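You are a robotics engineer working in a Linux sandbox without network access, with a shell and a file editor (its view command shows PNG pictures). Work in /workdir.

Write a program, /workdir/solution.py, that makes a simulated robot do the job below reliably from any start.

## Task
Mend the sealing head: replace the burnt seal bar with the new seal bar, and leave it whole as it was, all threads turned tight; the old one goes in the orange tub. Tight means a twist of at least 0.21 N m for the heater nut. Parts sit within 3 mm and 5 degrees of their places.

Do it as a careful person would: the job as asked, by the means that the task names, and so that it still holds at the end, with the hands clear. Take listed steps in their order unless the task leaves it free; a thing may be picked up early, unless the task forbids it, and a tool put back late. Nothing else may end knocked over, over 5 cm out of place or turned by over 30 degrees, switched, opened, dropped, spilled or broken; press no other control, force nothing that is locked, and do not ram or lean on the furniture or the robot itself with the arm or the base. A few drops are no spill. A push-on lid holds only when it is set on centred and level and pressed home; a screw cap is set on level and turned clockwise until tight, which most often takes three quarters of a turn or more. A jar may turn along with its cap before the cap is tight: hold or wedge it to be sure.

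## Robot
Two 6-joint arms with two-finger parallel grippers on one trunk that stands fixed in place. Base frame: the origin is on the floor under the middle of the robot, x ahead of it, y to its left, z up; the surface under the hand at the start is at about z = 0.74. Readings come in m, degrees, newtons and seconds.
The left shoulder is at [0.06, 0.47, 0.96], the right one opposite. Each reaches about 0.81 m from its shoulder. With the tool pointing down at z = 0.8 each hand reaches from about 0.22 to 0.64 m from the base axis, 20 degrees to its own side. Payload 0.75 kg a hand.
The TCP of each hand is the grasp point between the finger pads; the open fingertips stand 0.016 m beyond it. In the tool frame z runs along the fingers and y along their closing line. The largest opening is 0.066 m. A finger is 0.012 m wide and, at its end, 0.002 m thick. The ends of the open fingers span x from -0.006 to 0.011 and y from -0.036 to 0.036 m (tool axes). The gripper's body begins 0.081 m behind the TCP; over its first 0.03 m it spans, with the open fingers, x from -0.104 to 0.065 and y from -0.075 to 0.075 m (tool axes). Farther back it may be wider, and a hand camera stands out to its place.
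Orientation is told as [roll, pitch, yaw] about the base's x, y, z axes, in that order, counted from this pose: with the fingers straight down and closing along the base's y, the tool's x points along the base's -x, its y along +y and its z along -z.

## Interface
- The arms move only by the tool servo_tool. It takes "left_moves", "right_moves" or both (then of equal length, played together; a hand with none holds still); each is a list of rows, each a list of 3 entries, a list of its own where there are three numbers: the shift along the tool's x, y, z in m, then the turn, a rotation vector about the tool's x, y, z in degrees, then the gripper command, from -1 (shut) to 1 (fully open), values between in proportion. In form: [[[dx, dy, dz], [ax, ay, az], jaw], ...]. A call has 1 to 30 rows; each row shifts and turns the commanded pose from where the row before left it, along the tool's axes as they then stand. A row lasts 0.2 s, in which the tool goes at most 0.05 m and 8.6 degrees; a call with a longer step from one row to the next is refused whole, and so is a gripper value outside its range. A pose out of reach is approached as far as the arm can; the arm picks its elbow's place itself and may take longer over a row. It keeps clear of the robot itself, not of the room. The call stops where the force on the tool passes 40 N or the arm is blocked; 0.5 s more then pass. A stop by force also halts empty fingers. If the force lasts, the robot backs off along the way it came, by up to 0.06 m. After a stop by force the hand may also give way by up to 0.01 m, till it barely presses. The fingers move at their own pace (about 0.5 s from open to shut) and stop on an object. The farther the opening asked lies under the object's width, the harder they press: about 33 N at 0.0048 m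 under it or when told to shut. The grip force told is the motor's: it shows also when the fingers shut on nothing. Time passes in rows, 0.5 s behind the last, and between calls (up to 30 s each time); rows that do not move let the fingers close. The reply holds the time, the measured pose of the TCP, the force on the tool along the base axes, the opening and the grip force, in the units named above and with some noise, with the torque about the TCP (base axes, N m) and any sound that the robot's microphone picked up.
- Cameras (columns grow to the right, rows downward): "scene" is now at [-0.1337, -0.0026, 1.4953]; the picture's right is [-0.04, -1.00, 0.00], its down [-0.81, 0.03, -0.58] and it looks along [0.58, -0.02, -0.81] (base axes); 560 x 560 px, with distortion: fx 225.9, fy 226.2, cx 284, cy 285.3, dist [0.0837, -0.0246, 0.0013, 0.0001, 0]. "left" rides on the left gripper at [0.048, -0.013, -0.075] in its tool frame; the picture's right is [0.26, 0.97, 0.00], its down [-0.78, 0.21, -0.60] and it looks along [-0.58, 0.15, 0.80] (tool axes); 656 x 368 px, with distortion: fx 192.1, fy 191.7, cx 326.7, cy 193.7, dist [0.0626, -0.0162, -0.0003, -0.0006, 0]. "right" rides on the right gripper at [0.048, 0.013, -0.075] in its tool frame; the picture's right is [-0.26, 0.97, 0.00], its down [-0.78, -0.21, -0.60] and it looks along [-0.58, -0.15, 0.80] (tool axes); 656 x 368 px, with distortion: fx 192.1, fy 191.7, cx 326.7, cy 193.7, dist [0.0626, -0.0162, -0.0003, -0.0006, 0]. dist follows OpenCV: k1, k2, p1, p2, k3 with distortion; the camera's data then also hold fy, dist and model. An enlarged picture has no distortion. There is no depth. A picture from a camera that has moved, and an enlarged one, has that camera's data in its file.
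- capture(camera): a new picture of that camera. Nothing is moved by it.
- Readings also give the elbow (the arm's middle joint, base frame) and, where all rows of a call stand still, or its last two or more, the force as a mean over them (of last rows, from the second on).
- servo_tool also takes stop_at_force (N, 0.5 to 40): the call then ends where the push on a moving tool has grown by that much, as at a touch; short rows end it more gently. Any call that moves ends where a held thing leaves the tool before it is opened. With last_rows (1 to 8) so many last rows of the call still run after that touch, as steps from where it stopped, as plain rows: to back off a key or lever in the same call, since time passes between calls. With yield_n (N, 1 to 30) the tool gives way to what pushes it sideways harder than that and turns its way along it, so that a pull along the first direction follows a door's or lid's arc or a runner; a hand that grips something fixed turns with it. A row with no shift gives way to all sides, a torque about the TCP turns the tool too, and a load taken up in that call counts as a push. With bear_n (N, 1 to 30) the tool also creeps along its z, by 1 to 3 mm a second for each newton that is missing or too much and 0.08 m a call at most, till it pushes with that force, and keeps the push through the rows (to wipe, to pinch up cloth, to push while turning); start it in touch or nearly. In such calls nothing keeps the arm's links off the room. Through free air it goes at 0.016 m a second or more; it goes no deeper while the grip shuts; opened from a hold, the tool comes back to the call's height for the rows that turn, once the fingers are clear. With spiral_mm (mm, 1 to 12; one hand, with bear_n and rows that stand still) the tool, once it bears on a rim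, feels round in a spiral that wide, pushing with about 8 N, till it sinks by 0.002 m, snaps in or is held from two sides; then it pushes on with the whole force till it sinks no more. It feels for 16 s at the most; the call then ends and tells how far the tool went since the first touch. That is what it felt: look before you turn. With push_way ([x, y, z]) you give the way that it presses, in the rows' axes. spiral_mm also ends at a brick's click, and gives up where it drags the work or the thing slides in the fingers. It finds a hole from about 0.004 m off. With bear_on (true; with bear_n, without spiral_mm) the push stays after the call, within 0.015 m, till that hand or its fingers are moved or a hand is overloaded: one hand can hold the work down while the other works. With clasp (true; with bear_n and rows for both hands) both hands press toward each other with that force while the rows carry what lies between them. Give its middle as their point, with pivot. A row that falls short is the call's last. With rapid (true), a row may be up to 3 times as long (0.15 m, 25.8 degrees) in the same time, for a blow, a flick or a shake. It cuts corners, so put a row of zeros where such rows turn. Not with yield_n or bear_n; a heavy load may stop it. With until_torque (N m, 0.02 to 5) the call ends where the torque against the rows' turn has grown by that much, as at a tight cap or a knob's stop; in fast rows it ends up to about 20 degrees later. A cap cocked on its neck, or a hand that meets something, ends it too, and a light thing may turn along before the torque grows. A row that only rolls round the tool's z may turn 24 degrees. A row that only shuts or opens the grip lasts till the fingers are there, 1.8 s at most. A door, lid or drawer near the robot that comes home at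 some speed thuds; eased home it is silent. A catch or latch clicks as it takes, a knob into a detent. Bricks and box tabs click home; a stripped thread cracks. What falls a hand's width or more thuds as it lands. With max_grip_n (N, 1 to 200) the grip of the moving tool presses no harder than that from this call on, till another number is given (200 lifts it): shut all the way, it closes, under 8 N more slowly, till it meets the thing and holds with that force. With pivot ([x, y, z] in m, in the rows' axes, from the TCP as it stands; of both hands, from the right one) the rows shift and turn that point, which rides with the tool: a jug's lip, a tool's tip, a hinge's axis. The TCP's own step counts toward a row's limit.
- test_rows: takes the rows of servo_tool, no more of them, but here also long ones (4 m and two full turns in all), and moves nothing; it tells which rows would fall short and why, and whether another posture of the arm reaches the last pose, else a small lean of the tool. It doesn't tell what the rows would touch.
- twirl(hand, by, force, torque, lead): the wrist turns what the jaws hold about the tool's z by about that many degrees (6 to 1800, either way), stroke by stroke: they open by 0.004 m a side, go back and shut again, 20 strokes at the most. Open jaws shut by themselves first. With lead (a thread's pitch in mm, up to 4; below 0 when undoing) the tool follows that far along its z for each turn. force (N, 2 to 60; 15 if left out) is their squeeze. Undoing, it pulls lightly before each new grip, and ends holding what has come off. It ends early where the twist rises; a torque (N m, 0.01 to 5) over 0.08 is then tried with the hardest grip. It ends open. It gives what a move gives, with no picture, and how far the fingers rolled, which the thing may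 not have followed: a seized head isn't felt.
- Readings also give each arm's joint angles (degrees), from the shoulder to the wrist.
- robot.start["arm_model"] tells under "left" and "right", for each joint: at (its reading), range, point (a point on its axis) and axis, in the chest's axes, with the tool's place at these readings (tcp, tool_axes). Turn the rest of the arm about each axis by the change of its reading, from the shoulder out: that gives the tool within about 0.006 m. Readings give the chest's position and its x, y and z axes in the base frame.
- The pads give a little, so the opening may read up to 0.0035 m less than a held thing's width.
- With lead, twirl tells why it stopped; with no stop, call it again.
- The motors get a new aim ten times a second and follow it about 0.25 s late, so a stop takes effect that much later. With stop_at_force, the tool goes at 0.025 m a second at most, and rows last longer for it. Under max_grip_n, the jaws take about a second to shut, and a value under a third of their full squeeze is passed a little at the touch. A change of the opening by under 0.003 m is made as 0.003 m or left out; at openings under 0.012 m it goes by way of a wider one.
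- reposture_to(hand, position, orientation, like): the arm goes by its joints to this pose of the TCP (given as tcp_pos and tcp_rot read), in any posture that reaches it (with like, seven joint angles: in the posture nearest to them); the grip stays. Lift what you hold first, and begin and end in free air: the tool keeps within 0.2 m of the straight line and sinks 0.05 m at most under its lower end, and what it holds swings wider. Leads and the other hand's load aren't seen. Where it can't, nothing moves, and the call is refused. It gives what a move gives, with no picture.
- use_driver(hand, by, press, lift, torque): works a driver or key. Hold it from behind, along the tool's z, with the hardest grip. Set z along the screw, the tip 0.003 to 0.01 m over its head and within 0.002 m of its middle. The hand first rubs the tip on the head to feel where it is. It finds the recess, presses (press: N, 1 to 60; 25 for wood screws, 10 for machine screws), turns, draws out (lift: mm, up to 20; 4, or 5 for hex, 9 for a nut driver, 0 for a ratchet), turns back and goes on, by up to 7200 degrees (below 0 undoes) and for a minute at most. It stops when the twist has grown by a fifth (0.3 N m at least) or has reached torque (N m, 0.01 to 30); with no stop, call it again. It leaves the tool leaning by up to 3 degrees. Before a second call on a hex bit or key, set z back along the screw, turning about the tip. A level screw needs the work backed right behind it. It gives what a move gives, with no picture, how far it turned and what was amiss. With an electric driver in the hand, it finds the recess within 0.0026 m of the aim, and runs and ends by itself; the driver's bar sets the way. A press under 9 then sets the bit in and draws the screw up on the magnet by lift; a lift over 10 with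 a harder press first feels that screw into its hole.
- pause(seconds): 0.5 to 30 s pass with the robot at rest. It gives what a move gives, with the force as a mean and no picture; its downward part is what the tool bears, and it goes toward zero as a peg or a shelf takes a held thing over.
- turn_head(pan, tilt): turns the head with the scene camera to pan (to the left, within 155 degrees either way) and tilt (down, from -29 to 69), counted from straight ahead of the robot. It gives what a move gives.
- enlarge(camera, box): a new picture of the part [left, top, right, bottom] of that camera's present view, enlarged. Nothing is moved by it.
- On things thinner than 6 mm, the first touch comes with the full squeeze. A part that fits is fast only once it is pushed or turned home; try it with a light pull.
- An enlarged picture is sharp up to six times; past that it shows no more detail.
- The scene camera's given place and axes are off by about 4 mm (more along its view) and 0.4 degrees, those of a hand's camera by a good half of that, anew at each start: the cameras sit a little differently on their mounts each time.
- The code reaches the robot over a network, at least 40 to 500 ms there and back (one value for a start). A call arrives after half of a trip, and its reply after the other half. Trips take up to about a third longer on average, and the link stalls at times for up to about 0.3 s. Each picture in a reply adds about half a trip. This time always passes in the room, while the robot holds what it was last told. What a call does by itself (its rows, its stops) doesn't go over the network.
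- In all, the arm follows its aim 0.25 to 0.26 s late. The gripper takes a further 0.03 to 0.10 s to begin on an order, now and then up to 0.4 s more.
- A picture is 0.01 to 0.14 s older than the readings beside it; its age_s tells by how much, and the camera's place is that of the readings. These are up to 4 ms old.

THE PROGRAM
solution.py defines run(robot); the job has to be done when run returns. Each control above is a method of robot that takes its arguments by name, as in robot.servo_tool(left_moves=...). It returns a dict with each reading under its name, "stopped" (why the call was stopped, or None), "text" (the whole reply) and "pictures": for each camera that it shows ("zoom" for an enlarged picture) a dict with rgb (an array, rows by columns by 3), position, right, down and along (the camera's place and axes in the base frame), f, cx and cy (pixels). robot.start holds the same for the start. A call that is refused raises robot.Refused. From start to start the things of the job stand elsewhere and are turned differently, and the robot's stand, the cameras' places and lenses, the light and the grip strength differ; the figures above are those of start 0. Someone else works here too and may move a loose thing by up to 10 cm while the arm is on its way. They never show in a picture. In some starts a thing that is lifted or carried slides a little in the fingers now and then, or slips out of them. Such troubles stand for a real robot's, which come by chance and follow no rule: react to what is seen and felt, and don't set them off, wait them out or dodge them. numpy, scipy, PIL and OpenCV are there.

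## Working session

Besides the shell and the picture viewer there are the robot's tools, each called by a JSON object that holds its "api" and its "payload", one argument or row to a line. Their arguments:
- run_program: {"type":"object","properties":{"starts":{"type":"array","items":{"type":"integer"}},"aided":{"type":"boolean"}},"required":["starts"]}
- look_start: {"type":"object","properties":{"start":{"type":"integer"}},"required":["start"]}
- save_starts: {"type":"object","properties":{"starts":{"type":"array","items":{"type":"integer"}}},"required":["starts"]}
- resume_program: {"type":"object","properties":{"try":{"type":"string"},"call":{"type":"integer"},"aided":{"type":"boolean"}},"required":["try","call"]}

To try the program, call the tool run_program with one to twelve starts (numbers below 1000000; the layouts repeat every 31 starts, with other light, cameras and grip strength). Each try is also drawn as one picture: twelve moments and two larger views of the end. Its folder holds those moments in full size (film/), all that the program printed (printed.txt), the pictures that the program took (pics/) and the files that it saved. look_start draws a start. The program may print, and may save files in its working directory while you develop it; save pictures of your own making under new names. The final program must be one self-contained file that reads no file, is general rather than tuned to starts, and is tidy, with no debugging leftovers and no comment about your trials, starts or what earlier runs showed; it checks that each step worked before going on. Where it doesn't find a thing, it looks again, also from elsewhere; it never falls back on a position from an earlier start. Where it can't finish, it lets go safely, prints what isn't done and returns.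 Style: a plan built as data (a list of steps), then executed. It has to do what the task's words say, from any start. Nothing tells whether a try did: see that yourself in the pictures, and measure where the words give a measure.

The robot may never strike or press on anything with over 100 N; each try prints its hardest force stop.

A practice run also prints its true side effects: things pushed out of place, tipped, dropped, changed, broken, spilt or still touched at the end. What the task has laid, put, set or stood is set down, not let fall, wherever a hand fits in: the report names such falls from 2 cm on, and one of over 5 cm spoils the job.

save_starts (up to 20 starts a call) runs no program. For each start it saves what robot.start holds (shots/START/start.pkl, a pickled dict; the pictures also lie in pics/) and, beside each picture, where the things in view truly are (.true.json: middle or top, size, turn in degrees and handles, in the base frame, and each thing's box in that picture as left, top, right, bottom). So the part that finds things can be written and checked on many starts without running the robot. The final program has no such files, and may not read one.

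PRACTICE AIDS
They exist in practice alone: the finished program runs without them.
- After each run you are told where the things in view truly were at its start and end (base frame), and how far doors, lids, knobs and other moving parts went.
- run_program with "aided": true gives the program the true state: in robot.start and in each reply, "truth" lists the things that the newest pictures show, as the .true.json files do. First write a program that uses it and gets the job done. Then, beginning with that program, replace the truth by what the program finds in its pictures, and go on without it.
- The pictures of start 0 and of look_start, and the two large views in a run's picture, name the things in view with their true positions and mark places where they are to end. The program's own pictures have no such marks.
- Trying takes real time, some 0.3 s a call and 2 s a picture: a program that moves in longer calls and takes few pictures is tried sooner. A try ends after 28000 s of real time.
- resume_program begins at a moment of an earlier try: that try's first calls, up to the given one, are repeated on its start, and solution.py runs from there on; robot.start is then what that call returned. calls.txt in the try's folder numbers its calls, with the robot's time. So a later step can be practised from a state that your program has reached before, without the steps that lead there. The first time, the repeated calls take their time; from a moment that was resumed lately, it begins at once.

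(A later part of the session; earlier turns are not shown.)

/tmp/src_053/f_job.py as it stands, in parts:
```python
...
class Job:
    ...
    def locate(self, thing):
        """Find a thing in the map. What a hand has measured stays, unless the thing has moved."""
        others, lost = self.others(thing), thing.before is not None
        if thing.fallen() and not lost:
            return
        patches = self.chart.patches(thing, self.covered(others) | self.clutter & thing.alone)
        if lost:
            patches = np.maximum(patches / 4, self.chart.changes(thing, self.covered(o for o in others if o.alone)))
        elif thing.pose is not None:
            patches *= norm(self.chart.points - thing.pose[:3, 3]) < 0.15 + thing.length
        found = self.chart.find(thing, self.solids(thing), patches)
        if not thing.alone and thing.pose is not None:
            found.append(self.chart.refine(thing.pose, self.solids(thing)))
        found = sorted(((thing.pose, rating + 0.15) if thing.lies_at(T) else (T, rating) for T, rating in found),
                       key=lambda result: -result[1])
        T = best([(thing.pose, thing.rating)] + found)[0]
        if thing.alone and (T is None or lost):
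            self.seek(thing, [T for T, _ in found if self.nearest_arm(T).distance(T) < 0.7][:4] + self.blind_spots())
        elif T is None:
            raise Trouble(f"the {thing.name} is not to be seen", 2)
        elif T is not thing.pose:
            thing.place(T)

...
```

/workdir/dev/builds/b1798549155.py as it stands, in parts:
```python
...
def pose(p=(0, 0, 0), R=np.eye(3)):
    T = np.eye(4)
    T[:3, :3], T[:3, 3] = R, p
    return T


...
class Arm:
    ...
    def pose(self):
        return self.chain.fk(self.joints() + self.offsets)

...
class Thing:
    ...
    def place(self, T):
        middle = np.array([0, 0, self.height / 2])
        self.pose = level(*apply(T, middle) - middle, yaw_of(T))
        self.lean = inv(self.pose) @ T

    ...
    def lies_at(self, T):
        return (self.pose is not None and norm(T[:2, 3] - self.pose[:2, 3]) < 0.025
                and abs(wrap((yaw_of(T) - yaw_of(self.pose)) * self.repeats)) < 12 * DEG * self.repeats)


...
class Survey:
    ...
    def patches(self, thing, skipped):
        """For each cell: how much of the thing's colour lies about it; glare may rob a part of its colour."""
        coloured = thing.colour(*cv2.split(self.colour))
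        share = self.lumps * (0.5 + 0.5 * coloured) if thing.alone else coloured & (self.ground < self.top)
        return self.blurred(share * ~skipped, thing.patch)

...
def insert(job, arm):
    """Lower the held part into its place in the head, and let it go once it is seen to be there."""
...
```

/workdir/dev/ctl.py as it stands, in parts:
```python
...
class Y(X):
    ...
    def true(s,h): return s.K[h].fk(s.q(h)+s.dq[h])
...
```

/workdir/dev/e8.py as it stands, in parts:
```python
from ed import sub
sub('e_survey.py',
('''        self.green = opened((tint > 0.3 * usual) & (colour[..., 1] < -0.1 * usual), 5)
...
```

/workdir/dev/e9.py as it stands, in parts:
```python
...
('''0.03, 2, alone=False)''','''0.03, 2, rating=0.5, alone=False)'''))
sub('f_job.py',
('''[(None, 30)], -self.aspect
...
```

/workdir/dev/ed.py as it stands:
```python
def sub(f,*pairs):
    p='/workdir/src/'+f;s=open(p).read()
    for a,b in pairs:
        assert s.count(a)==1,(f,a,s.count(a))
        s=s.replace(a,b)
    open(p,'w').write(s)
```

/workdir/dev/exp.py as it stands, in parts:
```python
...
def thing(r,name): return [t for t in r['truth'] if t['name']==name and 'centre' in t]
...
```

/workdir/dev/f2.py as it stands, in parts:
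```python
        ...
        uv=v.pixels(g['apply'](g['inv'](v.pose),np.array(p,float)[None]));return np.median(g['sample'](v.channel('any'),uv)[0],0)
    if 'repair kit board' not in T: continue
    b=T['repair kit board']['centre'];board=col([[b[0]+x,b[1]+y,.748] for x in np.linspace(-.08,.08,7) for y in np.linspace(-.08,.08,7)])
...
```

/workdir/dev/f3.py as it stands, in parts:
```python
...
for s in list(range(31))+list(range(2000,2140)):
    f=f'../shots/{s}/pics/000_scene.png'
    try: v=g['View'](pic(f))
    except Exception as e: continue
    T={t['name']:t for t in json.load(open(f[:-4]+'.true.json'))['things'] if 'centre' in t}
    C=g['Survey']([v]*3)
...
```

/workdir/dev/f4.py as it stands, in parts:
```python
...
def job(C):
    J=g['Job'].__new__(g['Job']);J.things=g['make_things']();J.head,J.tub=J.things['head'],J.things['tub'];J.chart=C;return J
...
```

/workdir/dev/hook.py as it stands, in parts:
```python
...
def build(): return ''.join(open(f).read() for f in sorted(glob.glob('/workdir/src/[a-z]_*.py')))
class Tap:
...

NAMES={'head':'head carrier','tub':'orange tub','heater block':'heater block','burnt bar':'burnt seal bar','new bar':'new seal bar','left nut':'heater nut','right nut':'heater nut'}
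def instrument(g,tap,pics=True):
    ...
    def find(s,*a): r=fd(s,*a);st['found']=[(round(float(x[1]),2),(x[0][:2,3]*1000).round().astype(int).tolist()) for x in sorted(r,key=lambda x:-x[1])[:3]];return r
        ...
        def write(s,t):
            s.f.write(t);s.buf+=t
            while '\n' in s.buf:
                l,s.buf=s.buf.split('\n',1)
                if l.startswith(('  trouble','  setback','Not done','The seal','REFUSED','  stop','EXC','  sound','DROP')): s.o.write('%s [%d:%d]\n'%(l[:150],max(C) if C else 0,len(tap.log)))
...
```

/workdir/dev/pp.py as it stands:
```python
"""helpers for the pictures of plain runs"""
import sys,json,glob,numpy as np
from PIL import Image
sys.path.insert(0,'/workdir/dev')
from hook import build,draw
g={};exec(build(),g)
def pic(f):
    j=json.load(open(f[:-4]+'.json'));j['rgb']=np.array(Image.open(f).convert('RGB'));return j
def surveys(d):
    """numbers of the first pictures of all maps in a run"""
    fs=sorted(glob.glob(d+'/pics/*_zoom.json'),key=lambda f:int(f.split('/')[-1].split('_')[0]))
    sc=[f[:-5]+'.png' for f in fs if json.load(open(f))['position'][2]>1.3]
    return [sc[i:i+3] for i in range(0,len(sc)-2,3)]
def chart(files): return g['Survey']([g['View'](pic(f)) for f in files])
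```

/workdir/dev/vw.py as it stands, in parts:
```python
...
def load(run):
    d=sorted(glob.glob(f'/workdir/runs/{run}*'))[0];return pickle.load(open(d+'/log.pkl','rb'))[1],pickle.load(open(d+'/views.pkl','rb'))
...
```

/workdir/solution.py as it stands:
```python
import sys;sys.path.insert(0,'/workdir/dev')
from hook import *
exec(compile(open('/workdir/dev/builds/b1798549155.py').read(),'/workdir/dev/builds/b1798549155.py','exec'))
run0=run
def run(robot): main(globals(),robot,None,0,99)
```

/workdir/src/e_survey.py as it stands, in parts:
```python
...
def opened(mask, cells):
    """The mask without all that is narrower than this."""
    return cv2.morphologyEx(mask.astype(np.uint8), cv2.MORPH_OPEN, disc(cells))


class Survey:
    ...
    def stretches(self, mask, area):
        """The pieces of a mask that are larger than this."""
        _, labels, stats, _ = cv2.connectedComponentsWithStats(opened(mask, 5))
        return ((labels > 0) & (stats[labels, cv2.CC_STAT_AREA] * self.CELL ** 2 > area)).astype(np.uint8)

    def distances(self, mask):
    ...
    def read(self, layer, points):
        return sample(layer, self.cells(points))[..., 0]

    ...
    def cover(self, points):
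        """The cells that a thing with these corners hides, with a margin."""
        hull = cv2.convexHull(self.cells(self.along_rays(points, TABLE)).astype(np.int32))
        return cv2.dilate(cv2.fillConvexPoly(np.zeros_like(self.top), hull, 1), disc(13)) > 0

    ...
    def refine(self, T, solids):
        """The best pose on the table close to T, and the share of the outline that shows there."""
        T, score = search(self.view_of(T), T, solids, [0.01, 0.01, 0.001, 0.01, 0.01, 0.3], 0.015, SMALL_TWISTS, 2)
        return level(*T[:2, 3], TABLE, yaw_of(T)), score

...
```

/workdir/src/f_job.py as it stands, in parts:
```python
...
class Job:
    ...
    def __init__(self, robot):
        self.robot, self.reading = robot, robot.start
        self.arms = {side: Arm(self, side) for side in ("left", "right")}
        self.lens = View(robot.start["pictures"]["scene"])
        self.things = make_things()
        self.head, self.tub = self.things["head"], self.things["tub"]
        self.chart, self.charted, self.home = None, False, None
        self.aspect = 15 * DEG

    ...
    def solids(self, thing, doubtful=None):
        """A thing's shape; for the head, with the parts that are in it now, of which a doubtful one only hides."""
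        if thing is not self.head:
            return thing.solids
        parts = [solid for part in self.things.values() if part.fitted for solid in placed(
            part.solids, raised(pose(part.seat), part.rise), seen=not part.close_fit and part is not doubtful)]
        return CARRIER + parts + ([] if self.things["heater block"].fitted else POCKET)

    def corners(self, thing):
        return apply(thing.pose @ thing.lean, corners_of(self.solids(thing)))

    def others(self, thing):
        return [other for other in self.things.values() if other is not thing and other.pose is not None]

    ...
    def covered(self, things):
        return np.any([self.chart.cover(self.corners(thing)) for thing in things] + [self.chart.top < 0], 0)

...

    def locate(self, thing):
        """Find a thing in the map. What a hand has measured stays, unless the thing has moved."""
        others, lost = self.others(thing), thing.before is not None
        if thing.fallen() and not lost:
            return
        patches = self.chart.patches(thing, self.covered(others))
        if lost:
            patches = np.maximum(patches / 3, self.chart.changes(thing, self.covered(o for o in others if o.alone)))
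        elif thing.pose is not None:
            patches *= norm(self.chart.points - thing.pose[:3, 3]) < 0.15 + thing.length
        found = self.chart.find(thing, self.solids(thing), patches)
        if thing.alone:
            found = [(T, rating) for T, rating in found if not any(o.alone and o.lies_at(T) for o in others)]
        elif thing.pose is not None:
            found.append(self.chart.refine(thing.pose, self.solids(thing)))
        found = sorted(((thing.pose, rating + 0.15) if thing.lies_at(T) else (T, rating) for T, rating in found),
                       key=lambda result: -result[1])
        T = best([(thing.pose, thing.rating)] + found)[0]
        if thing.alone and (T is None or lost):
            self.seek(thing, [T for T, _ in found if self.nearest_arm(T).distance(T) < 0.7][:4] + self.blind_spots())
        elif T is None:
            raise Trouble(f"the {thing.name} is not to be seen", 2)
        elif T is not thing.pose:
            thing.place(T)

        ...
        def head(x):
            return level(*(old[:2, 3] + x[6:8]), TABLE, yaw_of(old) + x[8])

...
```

```bash
cd /workdir; grep -a "locate new\|see new\|examine\|trouble\|stop" runs/062_start2103/trace.txt | cut -c1-175 | head -40; ls runs/062_start2103/x*.jpg | head -5
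```

```text
  9 locate new bar [(1.11, [503, 116]), (0.7, [635, 167]), (0.4, [317, 202])] [503. 116. 740.]
  282 locate new bar [(1.12, [503, 116]), (0.7, [636, 167]), (0.49, [636, 167])] [503. 116. 740.]
  284 see new bar 0.68 [ 7.6  0.9 -1. ] [ 1.3 -2.4  0.3]
  286 see new bar 0.00 [0. 0. 0.] [0. 0. 0.]
  trouble: the new bar is not where it was
  301 examine new bar [450. 155. 750.] support 0 at [442. 165. 747.] roll -0 yaw -10 255s || true [([451, 147, 750], 113.0, 0)]
  308 examine new bar [636. 167. 750.] support 0 at [583. 142. 731.] roll 91 yaw 99 129s || true [([451, 147, 750], 113.0, 0)]
  316 examine new bar [285. -27. 750.] support 31 at [305.  15. 764.] roll 87 yaw 66 104s || true [([451, 147, 750], 113.0, 0)]
  327 examine new bar [348. 201. 750.] support 0 at [289. 205. 728.] roll -4 yaw -2 261s || true [([451, 147, 750], 113.0, 0)]
  336 examine new bar [426.  84. 750.] support 0 at [424. 131. 774.] roll -3 yaw 118 254s || true [([451, 147, 750], 113.0, 0)]
  345 examine new bar [386. 153. 750.] support 0 at [381. 202. 731.] roll -0 yaw -2 193s || true [([451, 147, 750], 113.0, 0)]
  355 examine new bar [513. 133. 750.] support 0 at [460. 134. 733.] roll 0 yaw -10 160s || true [([451, 147, 750], 113.0, 0)]
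  365 examine new bar [473. 203. 750.] support 0 at [451. 173. 730.] roll 0 yaw 10 186s || true [([451, 147, 750], 113.0, 0)]
  373 examine new bar [205.   0. 750.] support 0 at [191.  -8. 766.] roll 1 yaw 64 66s || true [([451, 147, 750], 113.0, 0)]
  380 examine new bar [205. -80. 750.] support 0 at [164. -52. 769.] roll -1 yaw 2 63s || true [([451, 147, 750], 113.0, 0)]
  388 examine new bar [205.  80. 750.] support 0 at [203. 119. 731.] roll 0 yaw 0 73s || true [([451, 147, 750], 113.0, 0)]
  395 examine new bar [205. 160. 750.] support 0 at [184. 138. 776.] roll -1 yaw 159 62s || true [([451, 147, 750], 113.0, 0)]
  405 examine new bar [ 205. -160.  750.] support 0 at [ 166. -135.  771.] roll -4 yaw 2 66s || true [([451, 147, 750], 113.0, 0)]
  412 examine new bar [ 205. -240.  750.] support 0 at [ 166. -210.  772.] roll -4 yaw 2 67s || true [([451, 147, 750], 113.0, 0)]
  421 examine new bar [205. 240. 750.] support 0 at [189. 207. 780.] roll -1 yaw 161 70s || true [([451, 147, 750], 113.0, 0)]
  430 examine new bar [ 205. -320.  750.] support 0 at [ 184. -274.  755.] roll 0 yaw 9 68s || true [([451, 147, 750], 113.0, 0)]
  440 examine new bar [205. 320. 750.] support 0 at [184. 343. 767.] roll -178 yaw 91 71s || true [([451, 147, 750], 113.0, 0)]
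  440 locate new bar [(1.04, [450, 155]), (0.43, [636, 167]), (0.27, [285, -27])] [507. 110. 739.]
  trouble: the new bar is not to be seen
  455 examine new bar [450. 155. 750.] support 0 at [416. 147. 746.] roll 0 yaw 10 168s || true [([451, 147, 750], 113.0, 0)]
  462 examine new bar [662. 165. 750.] support 0 at [621. 144. 730.] roll -0 yaw -12 73s || true [([451, 147, 750], 113.0, 0)]
  472 examine new bar [498. 210. 750.] support 0 at [450. 193. 742.] roll 1 yaw -8 191s || true [([451, 147, 750], 113.0, 0)]
  482 examine new bar [532. 138. 750.] support 0 at [566. 101. 732.] roll 0 yaw 60 200s || true [([451, 147, 750], 113.0, 0)]
  487 locate new bar [(1.05, [450, 155]), (0.93, [662, 53]), (0.77, [679, 33])] [507. 110. 739.]
  stop harness harness limit
runs/062_start2103/x301.jpg
runs/062_start2103/x308.jpg
runs/062_start2103/x316.jpg
runs/062_start2103/x327.jpg
runs/062_start2103/x336.jpg
```

```bash
cd /workdir; sed -n '/step 10 /,/step 11 /p' runs/062_start2101/trace.txt | grep -av "locate tub" | cut -c1-165 | head -60
```

```text
 [step 10 call 324 t 543.7]
  325 l mv [340.  -4. 872.] e [-0.9  0.8  2.3 -0.4 -0.   0.1] F [-0.  1. -4.] w 0.0335
  326 l mv [283. 442. 949.] e [ 2.9  1.6 -1.4 -0.  -0.1 -0.3] F [ 8. -2.  1.] w 0.0335
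  329 locate head [(1.05, [342, 0])] [340.  -1. 740.]
  329 locate heater block [(1.09, [450, -172]), (1.09, [450, -172])] [ 453. -177.  739.]
  330 r mv [ 452. -176.  848.] e [-1.3  0.4  2.1 -0.1 -0.1  0.1] F [-7. -6.  0.] w 0.0475
  331 see heater block 0.70 [ 0.9  1.8 -0.2] [ 0.6 -0.5  0.3]
  332 r mv [ 453. -179.  791.] e [ 2.2 -1.3  1.2 -0.3  0.1 -0.1] F [2. 1. 3.] w 0.0475
  333 see heater block 0.56 [-0.3 -0.2 -0.7] [-0.7  0.2 -0.3]
  334 r mv [ 452. -179.  780.] e [ 0.4 -0.6 -0.5 -0.2  0.1  0.3] F [1. 1. 3.] w 0.0475
  334 r st [ 452. -179.  780.] e [ 0.4 -0.6 -0.5 -0.2  0.1  0.3] F [1. 1. 3.] w 0.0475
  335 r mv [ 451. -178.  759.] e [-0.4 -0.  -0.1 -0.2  0.1  0.3] F [2. 0. 3.] w 0.0475
  335 r st [ 451. -178.  759.] e [-0.4 -0.  -0.1 -0.2  0.1  0.3] F [2. 0. 3.] w 0.0475
  337 r mv [ 451. -177.  780.] e [-0.4  1.  -2.  -0.4  0.4 -0.2] F [-2. -0. -6.] w 0.0294
  338 load 0.63 [-0.1  0.7 -0.9] [0.  0.4 0. ]
      held [-0.2  0.7 19.9] tilt 0.4
  340 r mv [264.  33. 854.] e [-0.9 -1.2 -1.  -0.1  0.1 -0.2] F [ 0.  0. -7.] w 0.0216
  trouble: the heater block is not between the fingers
  stop 342 stopped in row 4 (right hand): the held thing left the tool; the commanded pose is now the measured one
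  342 r mv [ 326. -115.  812.] e [-132.1  309.5   31.4   -0.     0.    23.3] F [-2. -1. -1.] w 0.0
  trouble: the right arm was stopped on its way
  345 r mv [ 328. -114.  886.] e [ 1.5  0.9 15.9  1.2 -0.9 -0.1] F [-1. -1. -4.] w 0.01
  346 anchor right True
  347 r mv [ 276. -439.  952.] e [-3.7  0.8  1.8  0.  -0.2 -0. ] F [ 6. -0.  0.] w 0.01
  350 locate head [(0.95, [351, -10]), (0.62, [351, -9])] [340.  -1. 740.]
  351 r mv [ 274. -441.  951.] e [-1.9 -1.9 -0.6  0.1  0.3 -0.5] F [ 3. -0. -2.] w 0.0659
  352 r mv [360. -87. 866.] e [ 0.4 -2.6  5.8  0.1 -0.2 -0.6] F [-5. -7.  0.] w 0.0659
  353 see head 0.62 [ 6.1 10.4 -0.4] [0.1 0.3 8.3]
  355 r mv [276. -84. 861.] e [ 1.1 -0.8  1.2 -0.1  0.1  0.1] F [ 5.  8. -1.] w 0.0659
  356 see head 0.59 [-1.3  3.8 -0. ] [ 0.  -0.1  0.3]
  358 r mv [277.   2. 861.] e [ 0.6 -0.5  1.1 -0.1  0.1  0.1] F [-3. -9.  0.] w 0.0659
  359 see head 0.59 [3.8 1.4 0.5] [ 0.1 -0.1 -0.1]
  360 examine heater block [335. -42. 753.] support 88 at [300. -47. 775.] roll 92 yaw 101 334s || true [([303, -47, 777], -78.0, 90)]
  360 locate heater block [(0.76, [335, -42]), (0.47, [335, -42]), (0.46, [329, -12])] [300. -47. 762.]
  361 r mv [302. -49. 869.] e [ 1.9 -1.7  0.5  0.3  0.  -0.2] F [ 5.  9. -1.] w 0.0459
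  362 see heater block 0.74 [-2.9 -3.5 -0.1] [ 0.1 -0.5  0.2]
  363 r mv [306. -51. 814.] e [ 1.7 -1.6  0.2  0.1  0.2 -0.3] F [1. 2. 2.] w 0.0459
  364 see heater block 0.68 [-1.5 -0.5  0.2] [-0.2  1.2  0.1]
  365 r mv [304. -50. 804.] e [-1.   0.4 -0.2  0.1 -0.1  0.1] F [1. 2. 3.] w 0.0459
  365 r st [304. -50. 804.] e [-1.   0.4 -0.2  0.1 -0.1  0.1] F [1. 2. 3.] w 0.0459
  366 r mv [304. -50. 790.] e [-1.5  0.7  6.2  0.1  0.1 -0.3] F [-7. -7. 12.] w 0.0454
  stop 369 stopped in row 1 (right hand): the force on the tool passed its limit at 40 N (the readings are from after the stop); the commanded pose is now the measur
  369 r st [304. -49. 789.] e [-1.5  0.9  5.7  0.1 -0.  -0.6] F [-1. -1.  8.] w 0.0448
  371 r mv [306. -47. 864.] e [ 1.9  2.3  6.5  1.2 -0.8 -0.1] F [-1. -0. -7.] w 0.0254
  372 load 0.53 [ 0.2 -0.1  0.3] [ 0.   0.9 -0. ]
      held [ -0.8 -13.2  14. ] tilt 90.0
  373 anchor right True
  375 r mv [ 477. -427.  787.] e [-0.7 -0.9 -6.8 -0.7  0.3 -0.3] F [-11.   1.   0.] w 0.0254
  376 load 0.64 [-0.7  0.4  0.6] [ 0.   0.3 -0. ]
      held [ -1.4 -12.8  14.6] tilt 90.0
  377 r mv! [ 482. -427.  767.] e [ 3.8  0.6  2.6 -0.6 -0.7 -0.5] F [-15.   0.  13.] w 0.0254
  380 r mv [ 505. -441.  786.] e [-1.1  0.2 -2.1 -0.3 -0.1 -0.3] F [-14.   2.   2.] w 0.0354
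  381 r mv [ 505. -441.  849.] e [-0.2 -0.4 -1.5 -0.3  0.4 -0. ] F [ 0.  0. -3.] w 0.0659
  382 r mv [ 502. -476.  862.] e [ 3.7  1.   1.9  0.3 -0.7 -0.3] F [ 9. -0. -1.] w 0.0659
  384 r mv [ 423. -444.  861.] e [ 2.9 -0.1  1.2 -0.  -0.5  0.2] F [ 7. -0. -0.] w 0.0659
  386 r mv [ 454. -365.  861.] e [0.5 0.9 1.4 0.2 0.3 0.2] F [-6. -2. -0.] w 0.0659
  387 examine heater block [ 473. -420.  758.] support 203 at [ 487. -428.  752.] roll -0 yaw 59 111s || true [([484, -428, 753], 60.0, 0)]
  388 r mv [ 279. -439.  949.] e [-0.7  0.8 -0.5  0.1  0.1 -0.1] F [5. 1. 0.] w 0.0659
  391 locate head [(1.08, [351, -9])] [350. -15. 740.]
  391 locate heater block [(1.05, [486, -424]), (0.98, [486, -424])] [ 487. -428.  739.]
```

```bash
cd /workdir; grep -a "locate head\|see head" runs/062_start2103/trace.txt | cut -c1-150 | tail -22; grep -a "locate head" runs/062_start2103/trace.txt | cut -c1-150 | head -8; cd dev; cat > f5.py <<'E'
from pp import *
import cv2
d='../runs/062_start2103';S=surveys(d);print([s[0][-12:-9] for s in S])
ims=[]
for s in (S[0],S[-3],S[-2]):
    C=chart(s);h=g['make_things']()['head'];P=C.patches(h,C.top<0)
    m=np.dstack([C.top*80+np.clip(P*400,0,175),C.green*200,C.ground*120]).astype(np.uint8)
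    im=cv2.imread(s[1]);ims.append(np.hstack([cv2.resize(im,(400,400)),cv2.resize(m[...,::-1],(770,400))]))
cv2.imwrite('/tmp/m.jpg',np.vstack(ims))
E
python3 f5.py
```

```text
  330 see head 0.14 [-14.5 -33.3  -7.8] [ 0.5  1.6 -8.6]
  333 see head 0.09 [20.4 16.9 -1. ] [-0.4  0.3  4.4]
  339 see head 0.18 [-9.3 -8.5 -9.4] [ 0.4  0.5 -8.7]
  342 see head 0.12 [22.5 22.6 -3.9] [-1.2 -1.3 -5. ]
  348 see head 0.11 [ 18.7 -28.3   0.9] [1.5 1.3 4.8]
  351 see head 0.10 [28.3 -4.7  4.9] [ 0.   0.4 -5.2]
  354 see head 0.10 [  1.5 -12.5   1.3] [ 0.6  0.3 -3.2]
  358 see head 0.08 [ 8.3 -9.9  0.9] [-0.   0.   3.3]
  361 see head 0.09 [13.   4.7  1.9] [ 0.  -0.1 -2.8]
  364 see head 0.13 [ 27.5  -5.2 -11. ] [-0.1 -0.6 -0.3]
  445 locate head [(0.52, [470, 153])] [470. 153. 740.]
  448 see head 0.11 [-6.2 -5.   3. ] [ 1.5  1.4 -4. ]
  451 see head 0.12 [-3.1  3.7 -0.2] [ 0.3 -1.1  1.4]
  454 see head 0.11 [38.3 -4.7  8.5] [ 1.1  1.5 -3.1]
  465 see head 0.07 [-17.1   9.4   3.7] [-1.2 -1.4  0.4]
  468 see head 0.12 [ 8.8  2.4 -3.3] [ 0.1 -0.1  0.7]
  471 see head 0.13 [-25.9   3.3  -2.4] [-0.1  0.2 -0.4]
  475 see head 0.07 [ 41.3   4.7 -10.1] [-2.3 -0.1 -3.2]
  478 see head 0.11 [ -6.9 -15.6  -0.8] [ 0.1 -0.4 -2.1]
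  481 see head 0.10 [ 20.5 -20.2  -0.5] [-0.7  2.2 -0.8]
  485 see head 0.12 [14.3  6.4 -2.9] [-0.1  1.1 -1.7]
  487 see head 0.12 [14.3  6.4 -2.9] [-0.1  1.1 -1.7]
  9 locate head [(1.04, [375, 6]), (0.62, [318, -270]), (0.54, [609, -19])] [375.   6. 740.]
  106 locate head [(1.01, [350, 8]), (0.91, [350, 8])] [354.   4. 740.]
  201 locate head [(1.01, [350, 8]), (0.81, [350, 8])] [351.   0. 740.]
  224 locate head [(0.98, [350, 8]), (0.77, [350, 8])] [353.   4. 740.]
  247 locate head [] [351.   3. 740.]
  282 locate head [] [352.   4. 740.]
  291 locate head [(0.52, [449, 143])] [449. 143. 740.]
  445 locate head [(0.52, [470, 153])] [470. 153. 740.]
['008', '124', '229', '254', '279', '316', '326', '495']
```

View /tmp/m.jpg

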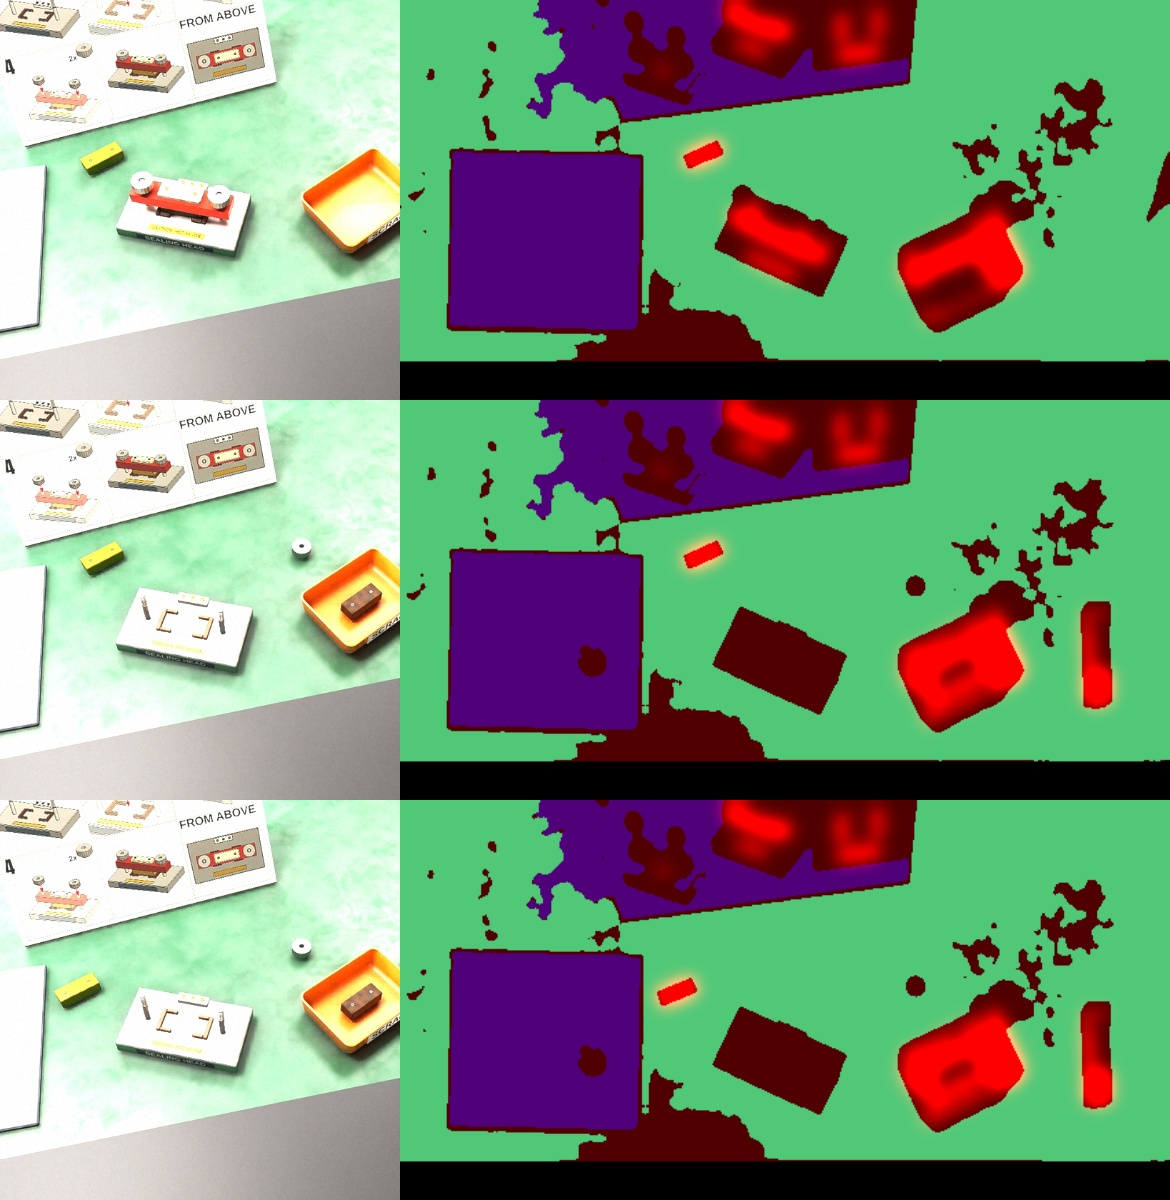

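```bash
cd /workdir/dev; cat > e10.py <<'E'
from ed import sub
sub('e_survey.py',
('''        """The pieces of a mask that are larger than this."""
        _, labels, stats, _ = cv2.connectedComponentsWithStats(opened(mask, 5))
        return ((labels > 0) & (stats[labels, cv2.CC_STAT_AREA] * self.CELL ** 2 > area)).astype(np.uint8)
''','''        """The pieces of a mask that are larger than this, but for those at the back, where the leaflet stands."""
        _, labels, stats, middles = cv2.connectedComponentsWithStats(opened(mask, 5))
        kept = (stats[:, cv2.CC_STAT_AREA] * self.CELL ** 2 > area) & (self.FAR - middles[:, 1] * self.CELL < 0.6)
        return ((labels > 0) & kept[labels]).astype(np.uint8)
'''))
sub('f_job.py',
('''        if thing.alone:
            found = [(T, rating) for T, rating in found if not any(o.alone and o.lies_at(T) for o in others)]
        elif thing.pose is not None:
            found.append(self.chart.refine(thing.pose, self.solids(thing)))
        found = sorted(((thing.pose, rating + 0.15) if thing.lies_at(T) else (T, rating) for T, rating in found),
                       key=lambda result: -result[1])
''','''        if not thing.alone and thing.pose is not None:
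            found.append(self.chart.refine(thing.pose, self.solids(thing)))
        found = sorted(((thing.pose, rating + 0.15) if thing.lies_at(T) else (T, rating)
                        for T, rating in found if self.may_lie_at(thing, T)), key=lambda result: -result[1])
'''),
('''    def locate(self, thing):
''','''    def may_lie_at(self, thing, T):
        """A part cannot lie where another one does, nor a large thing where the ground shows."""
        if thing.alone:
            return not any(other.alone and other.lies_at(T) for other in self.others(thing))
        return self.chart.ground[self.chart.cover(thing.corners(T))].mean() < 0.65

    def locate(self, thing):
'''))
E
python3 e10.py; cat > f6.py <<'E'
from pp import *
import pickle,os
# share of ground under the true head and tub, in the first and the barest map of real runs and in all saved starts
from f4 import maps,job
from hook import NAMES
v=[]
for s in list(range(31))+list(range(2000,2140)):
    f=f'../shots/{s}/pics/000_scene.png'
    if not os.path.exists(f): continue
    T={t['name']:t for t in json.load(open(f[:-4]+'.true.json'))['things'] if 'centre' in t};C=g['Survey']([g['View'](pic(f))]*3);th=g['make_things']()
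    row=[s]
    for n in('head','tub'):
        t=T.get(NAMES[n]);row.append(np.nan if not t else C.ground[C.cover(th[n].corners(g['level'](*t['centre'][:2],.74,np.radians(t['yaw']))))].mean())
    b=T.get('repair kit board');row.append(C.read(C.ground.astype(np.float32),np.array([[[b['centre'][0]+x,b['centre'][1]+y,0] for x in(-.08,0,.08) for y in(-.08,0,.08)]])).mean() if b else np.nan)
    v.append(row)
v=np.array(v);print(np.nanpercentile(v[:,1:],[0,5,50,95,100],axis=0));print('board lost',v[v[:,3]<.3,0])
d='../runs/062_start2103';S=surveys(d)
C=chart(S[-2]);J=job(C)
for n,p in(('head',(.352,.004,-115)),('tub',(.34,-.251,-64)),('new bar',(.507,.11,114)),('heater block',(.365,-.453,1))): J.things[n].place(g['level'](*p[:2],.74,np.radians(p[2])))
J.things['heater block'].fitted=J.things['burnt bar'].fitted=J.things['left nut'].fitted=J.things['right nut'].fitted=False
for n in('head','tub','new bar'): J.locate(J.things[n]);print(n,J.things[n].pose[:2,3]*1000)
print('false head',C.ground[C.cover(J.head.corners(g['level'](.449,.143,.74,-2)))].mean())
b=J.things['new bar'];print([(T[:2,3].round(2),round(float(r),2)) for T,r in C.find(b,b.solids,C.patches(b,J.covered(J.others(b))))])
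E
time python3 f6.py
```

```text
[[0.26 0.1  0.67]
 [0.32 0.17 0.89]
 [0.36 0.22 1.  ]
 [0.39 0.25 1.  ]
 [0.4  0.28 1.  ]]
board lost []
head [352.   4.]
tub [ 340. -251.]
new bar [450.02 154.7 ]
false head 0.8575126004631521
[(array([0.45, 0.15]), 1.04), (array([ 0.49, -0.41]), 0.26), (array([ 0.56, -0.39]), 0.25), (array([0.35, 0.2 ]), 0.41), (array([0.35, 0.27]), 0.38), (array([ 0.4 , -0.29]), 0.54)]
real	0m39.702s
user	0m38.784s
sys	0m1.592s
```

```bash
cd /workdir; python3 -c "import sys;sys.path.insert(0,'dev');from hook import build;open('solution.py','w').write(build())"; python3 dev/lint.py; wc -l solution.py; cp solution.py /tmp/solution_063.py; ls
```

```text
lines 1816 long [] trailing []
unused arg gold light
unused arg scarlet light
words []
1816 solution.py
__pycache__
dev
pics
runs
shots
solution.py
src
start0
```

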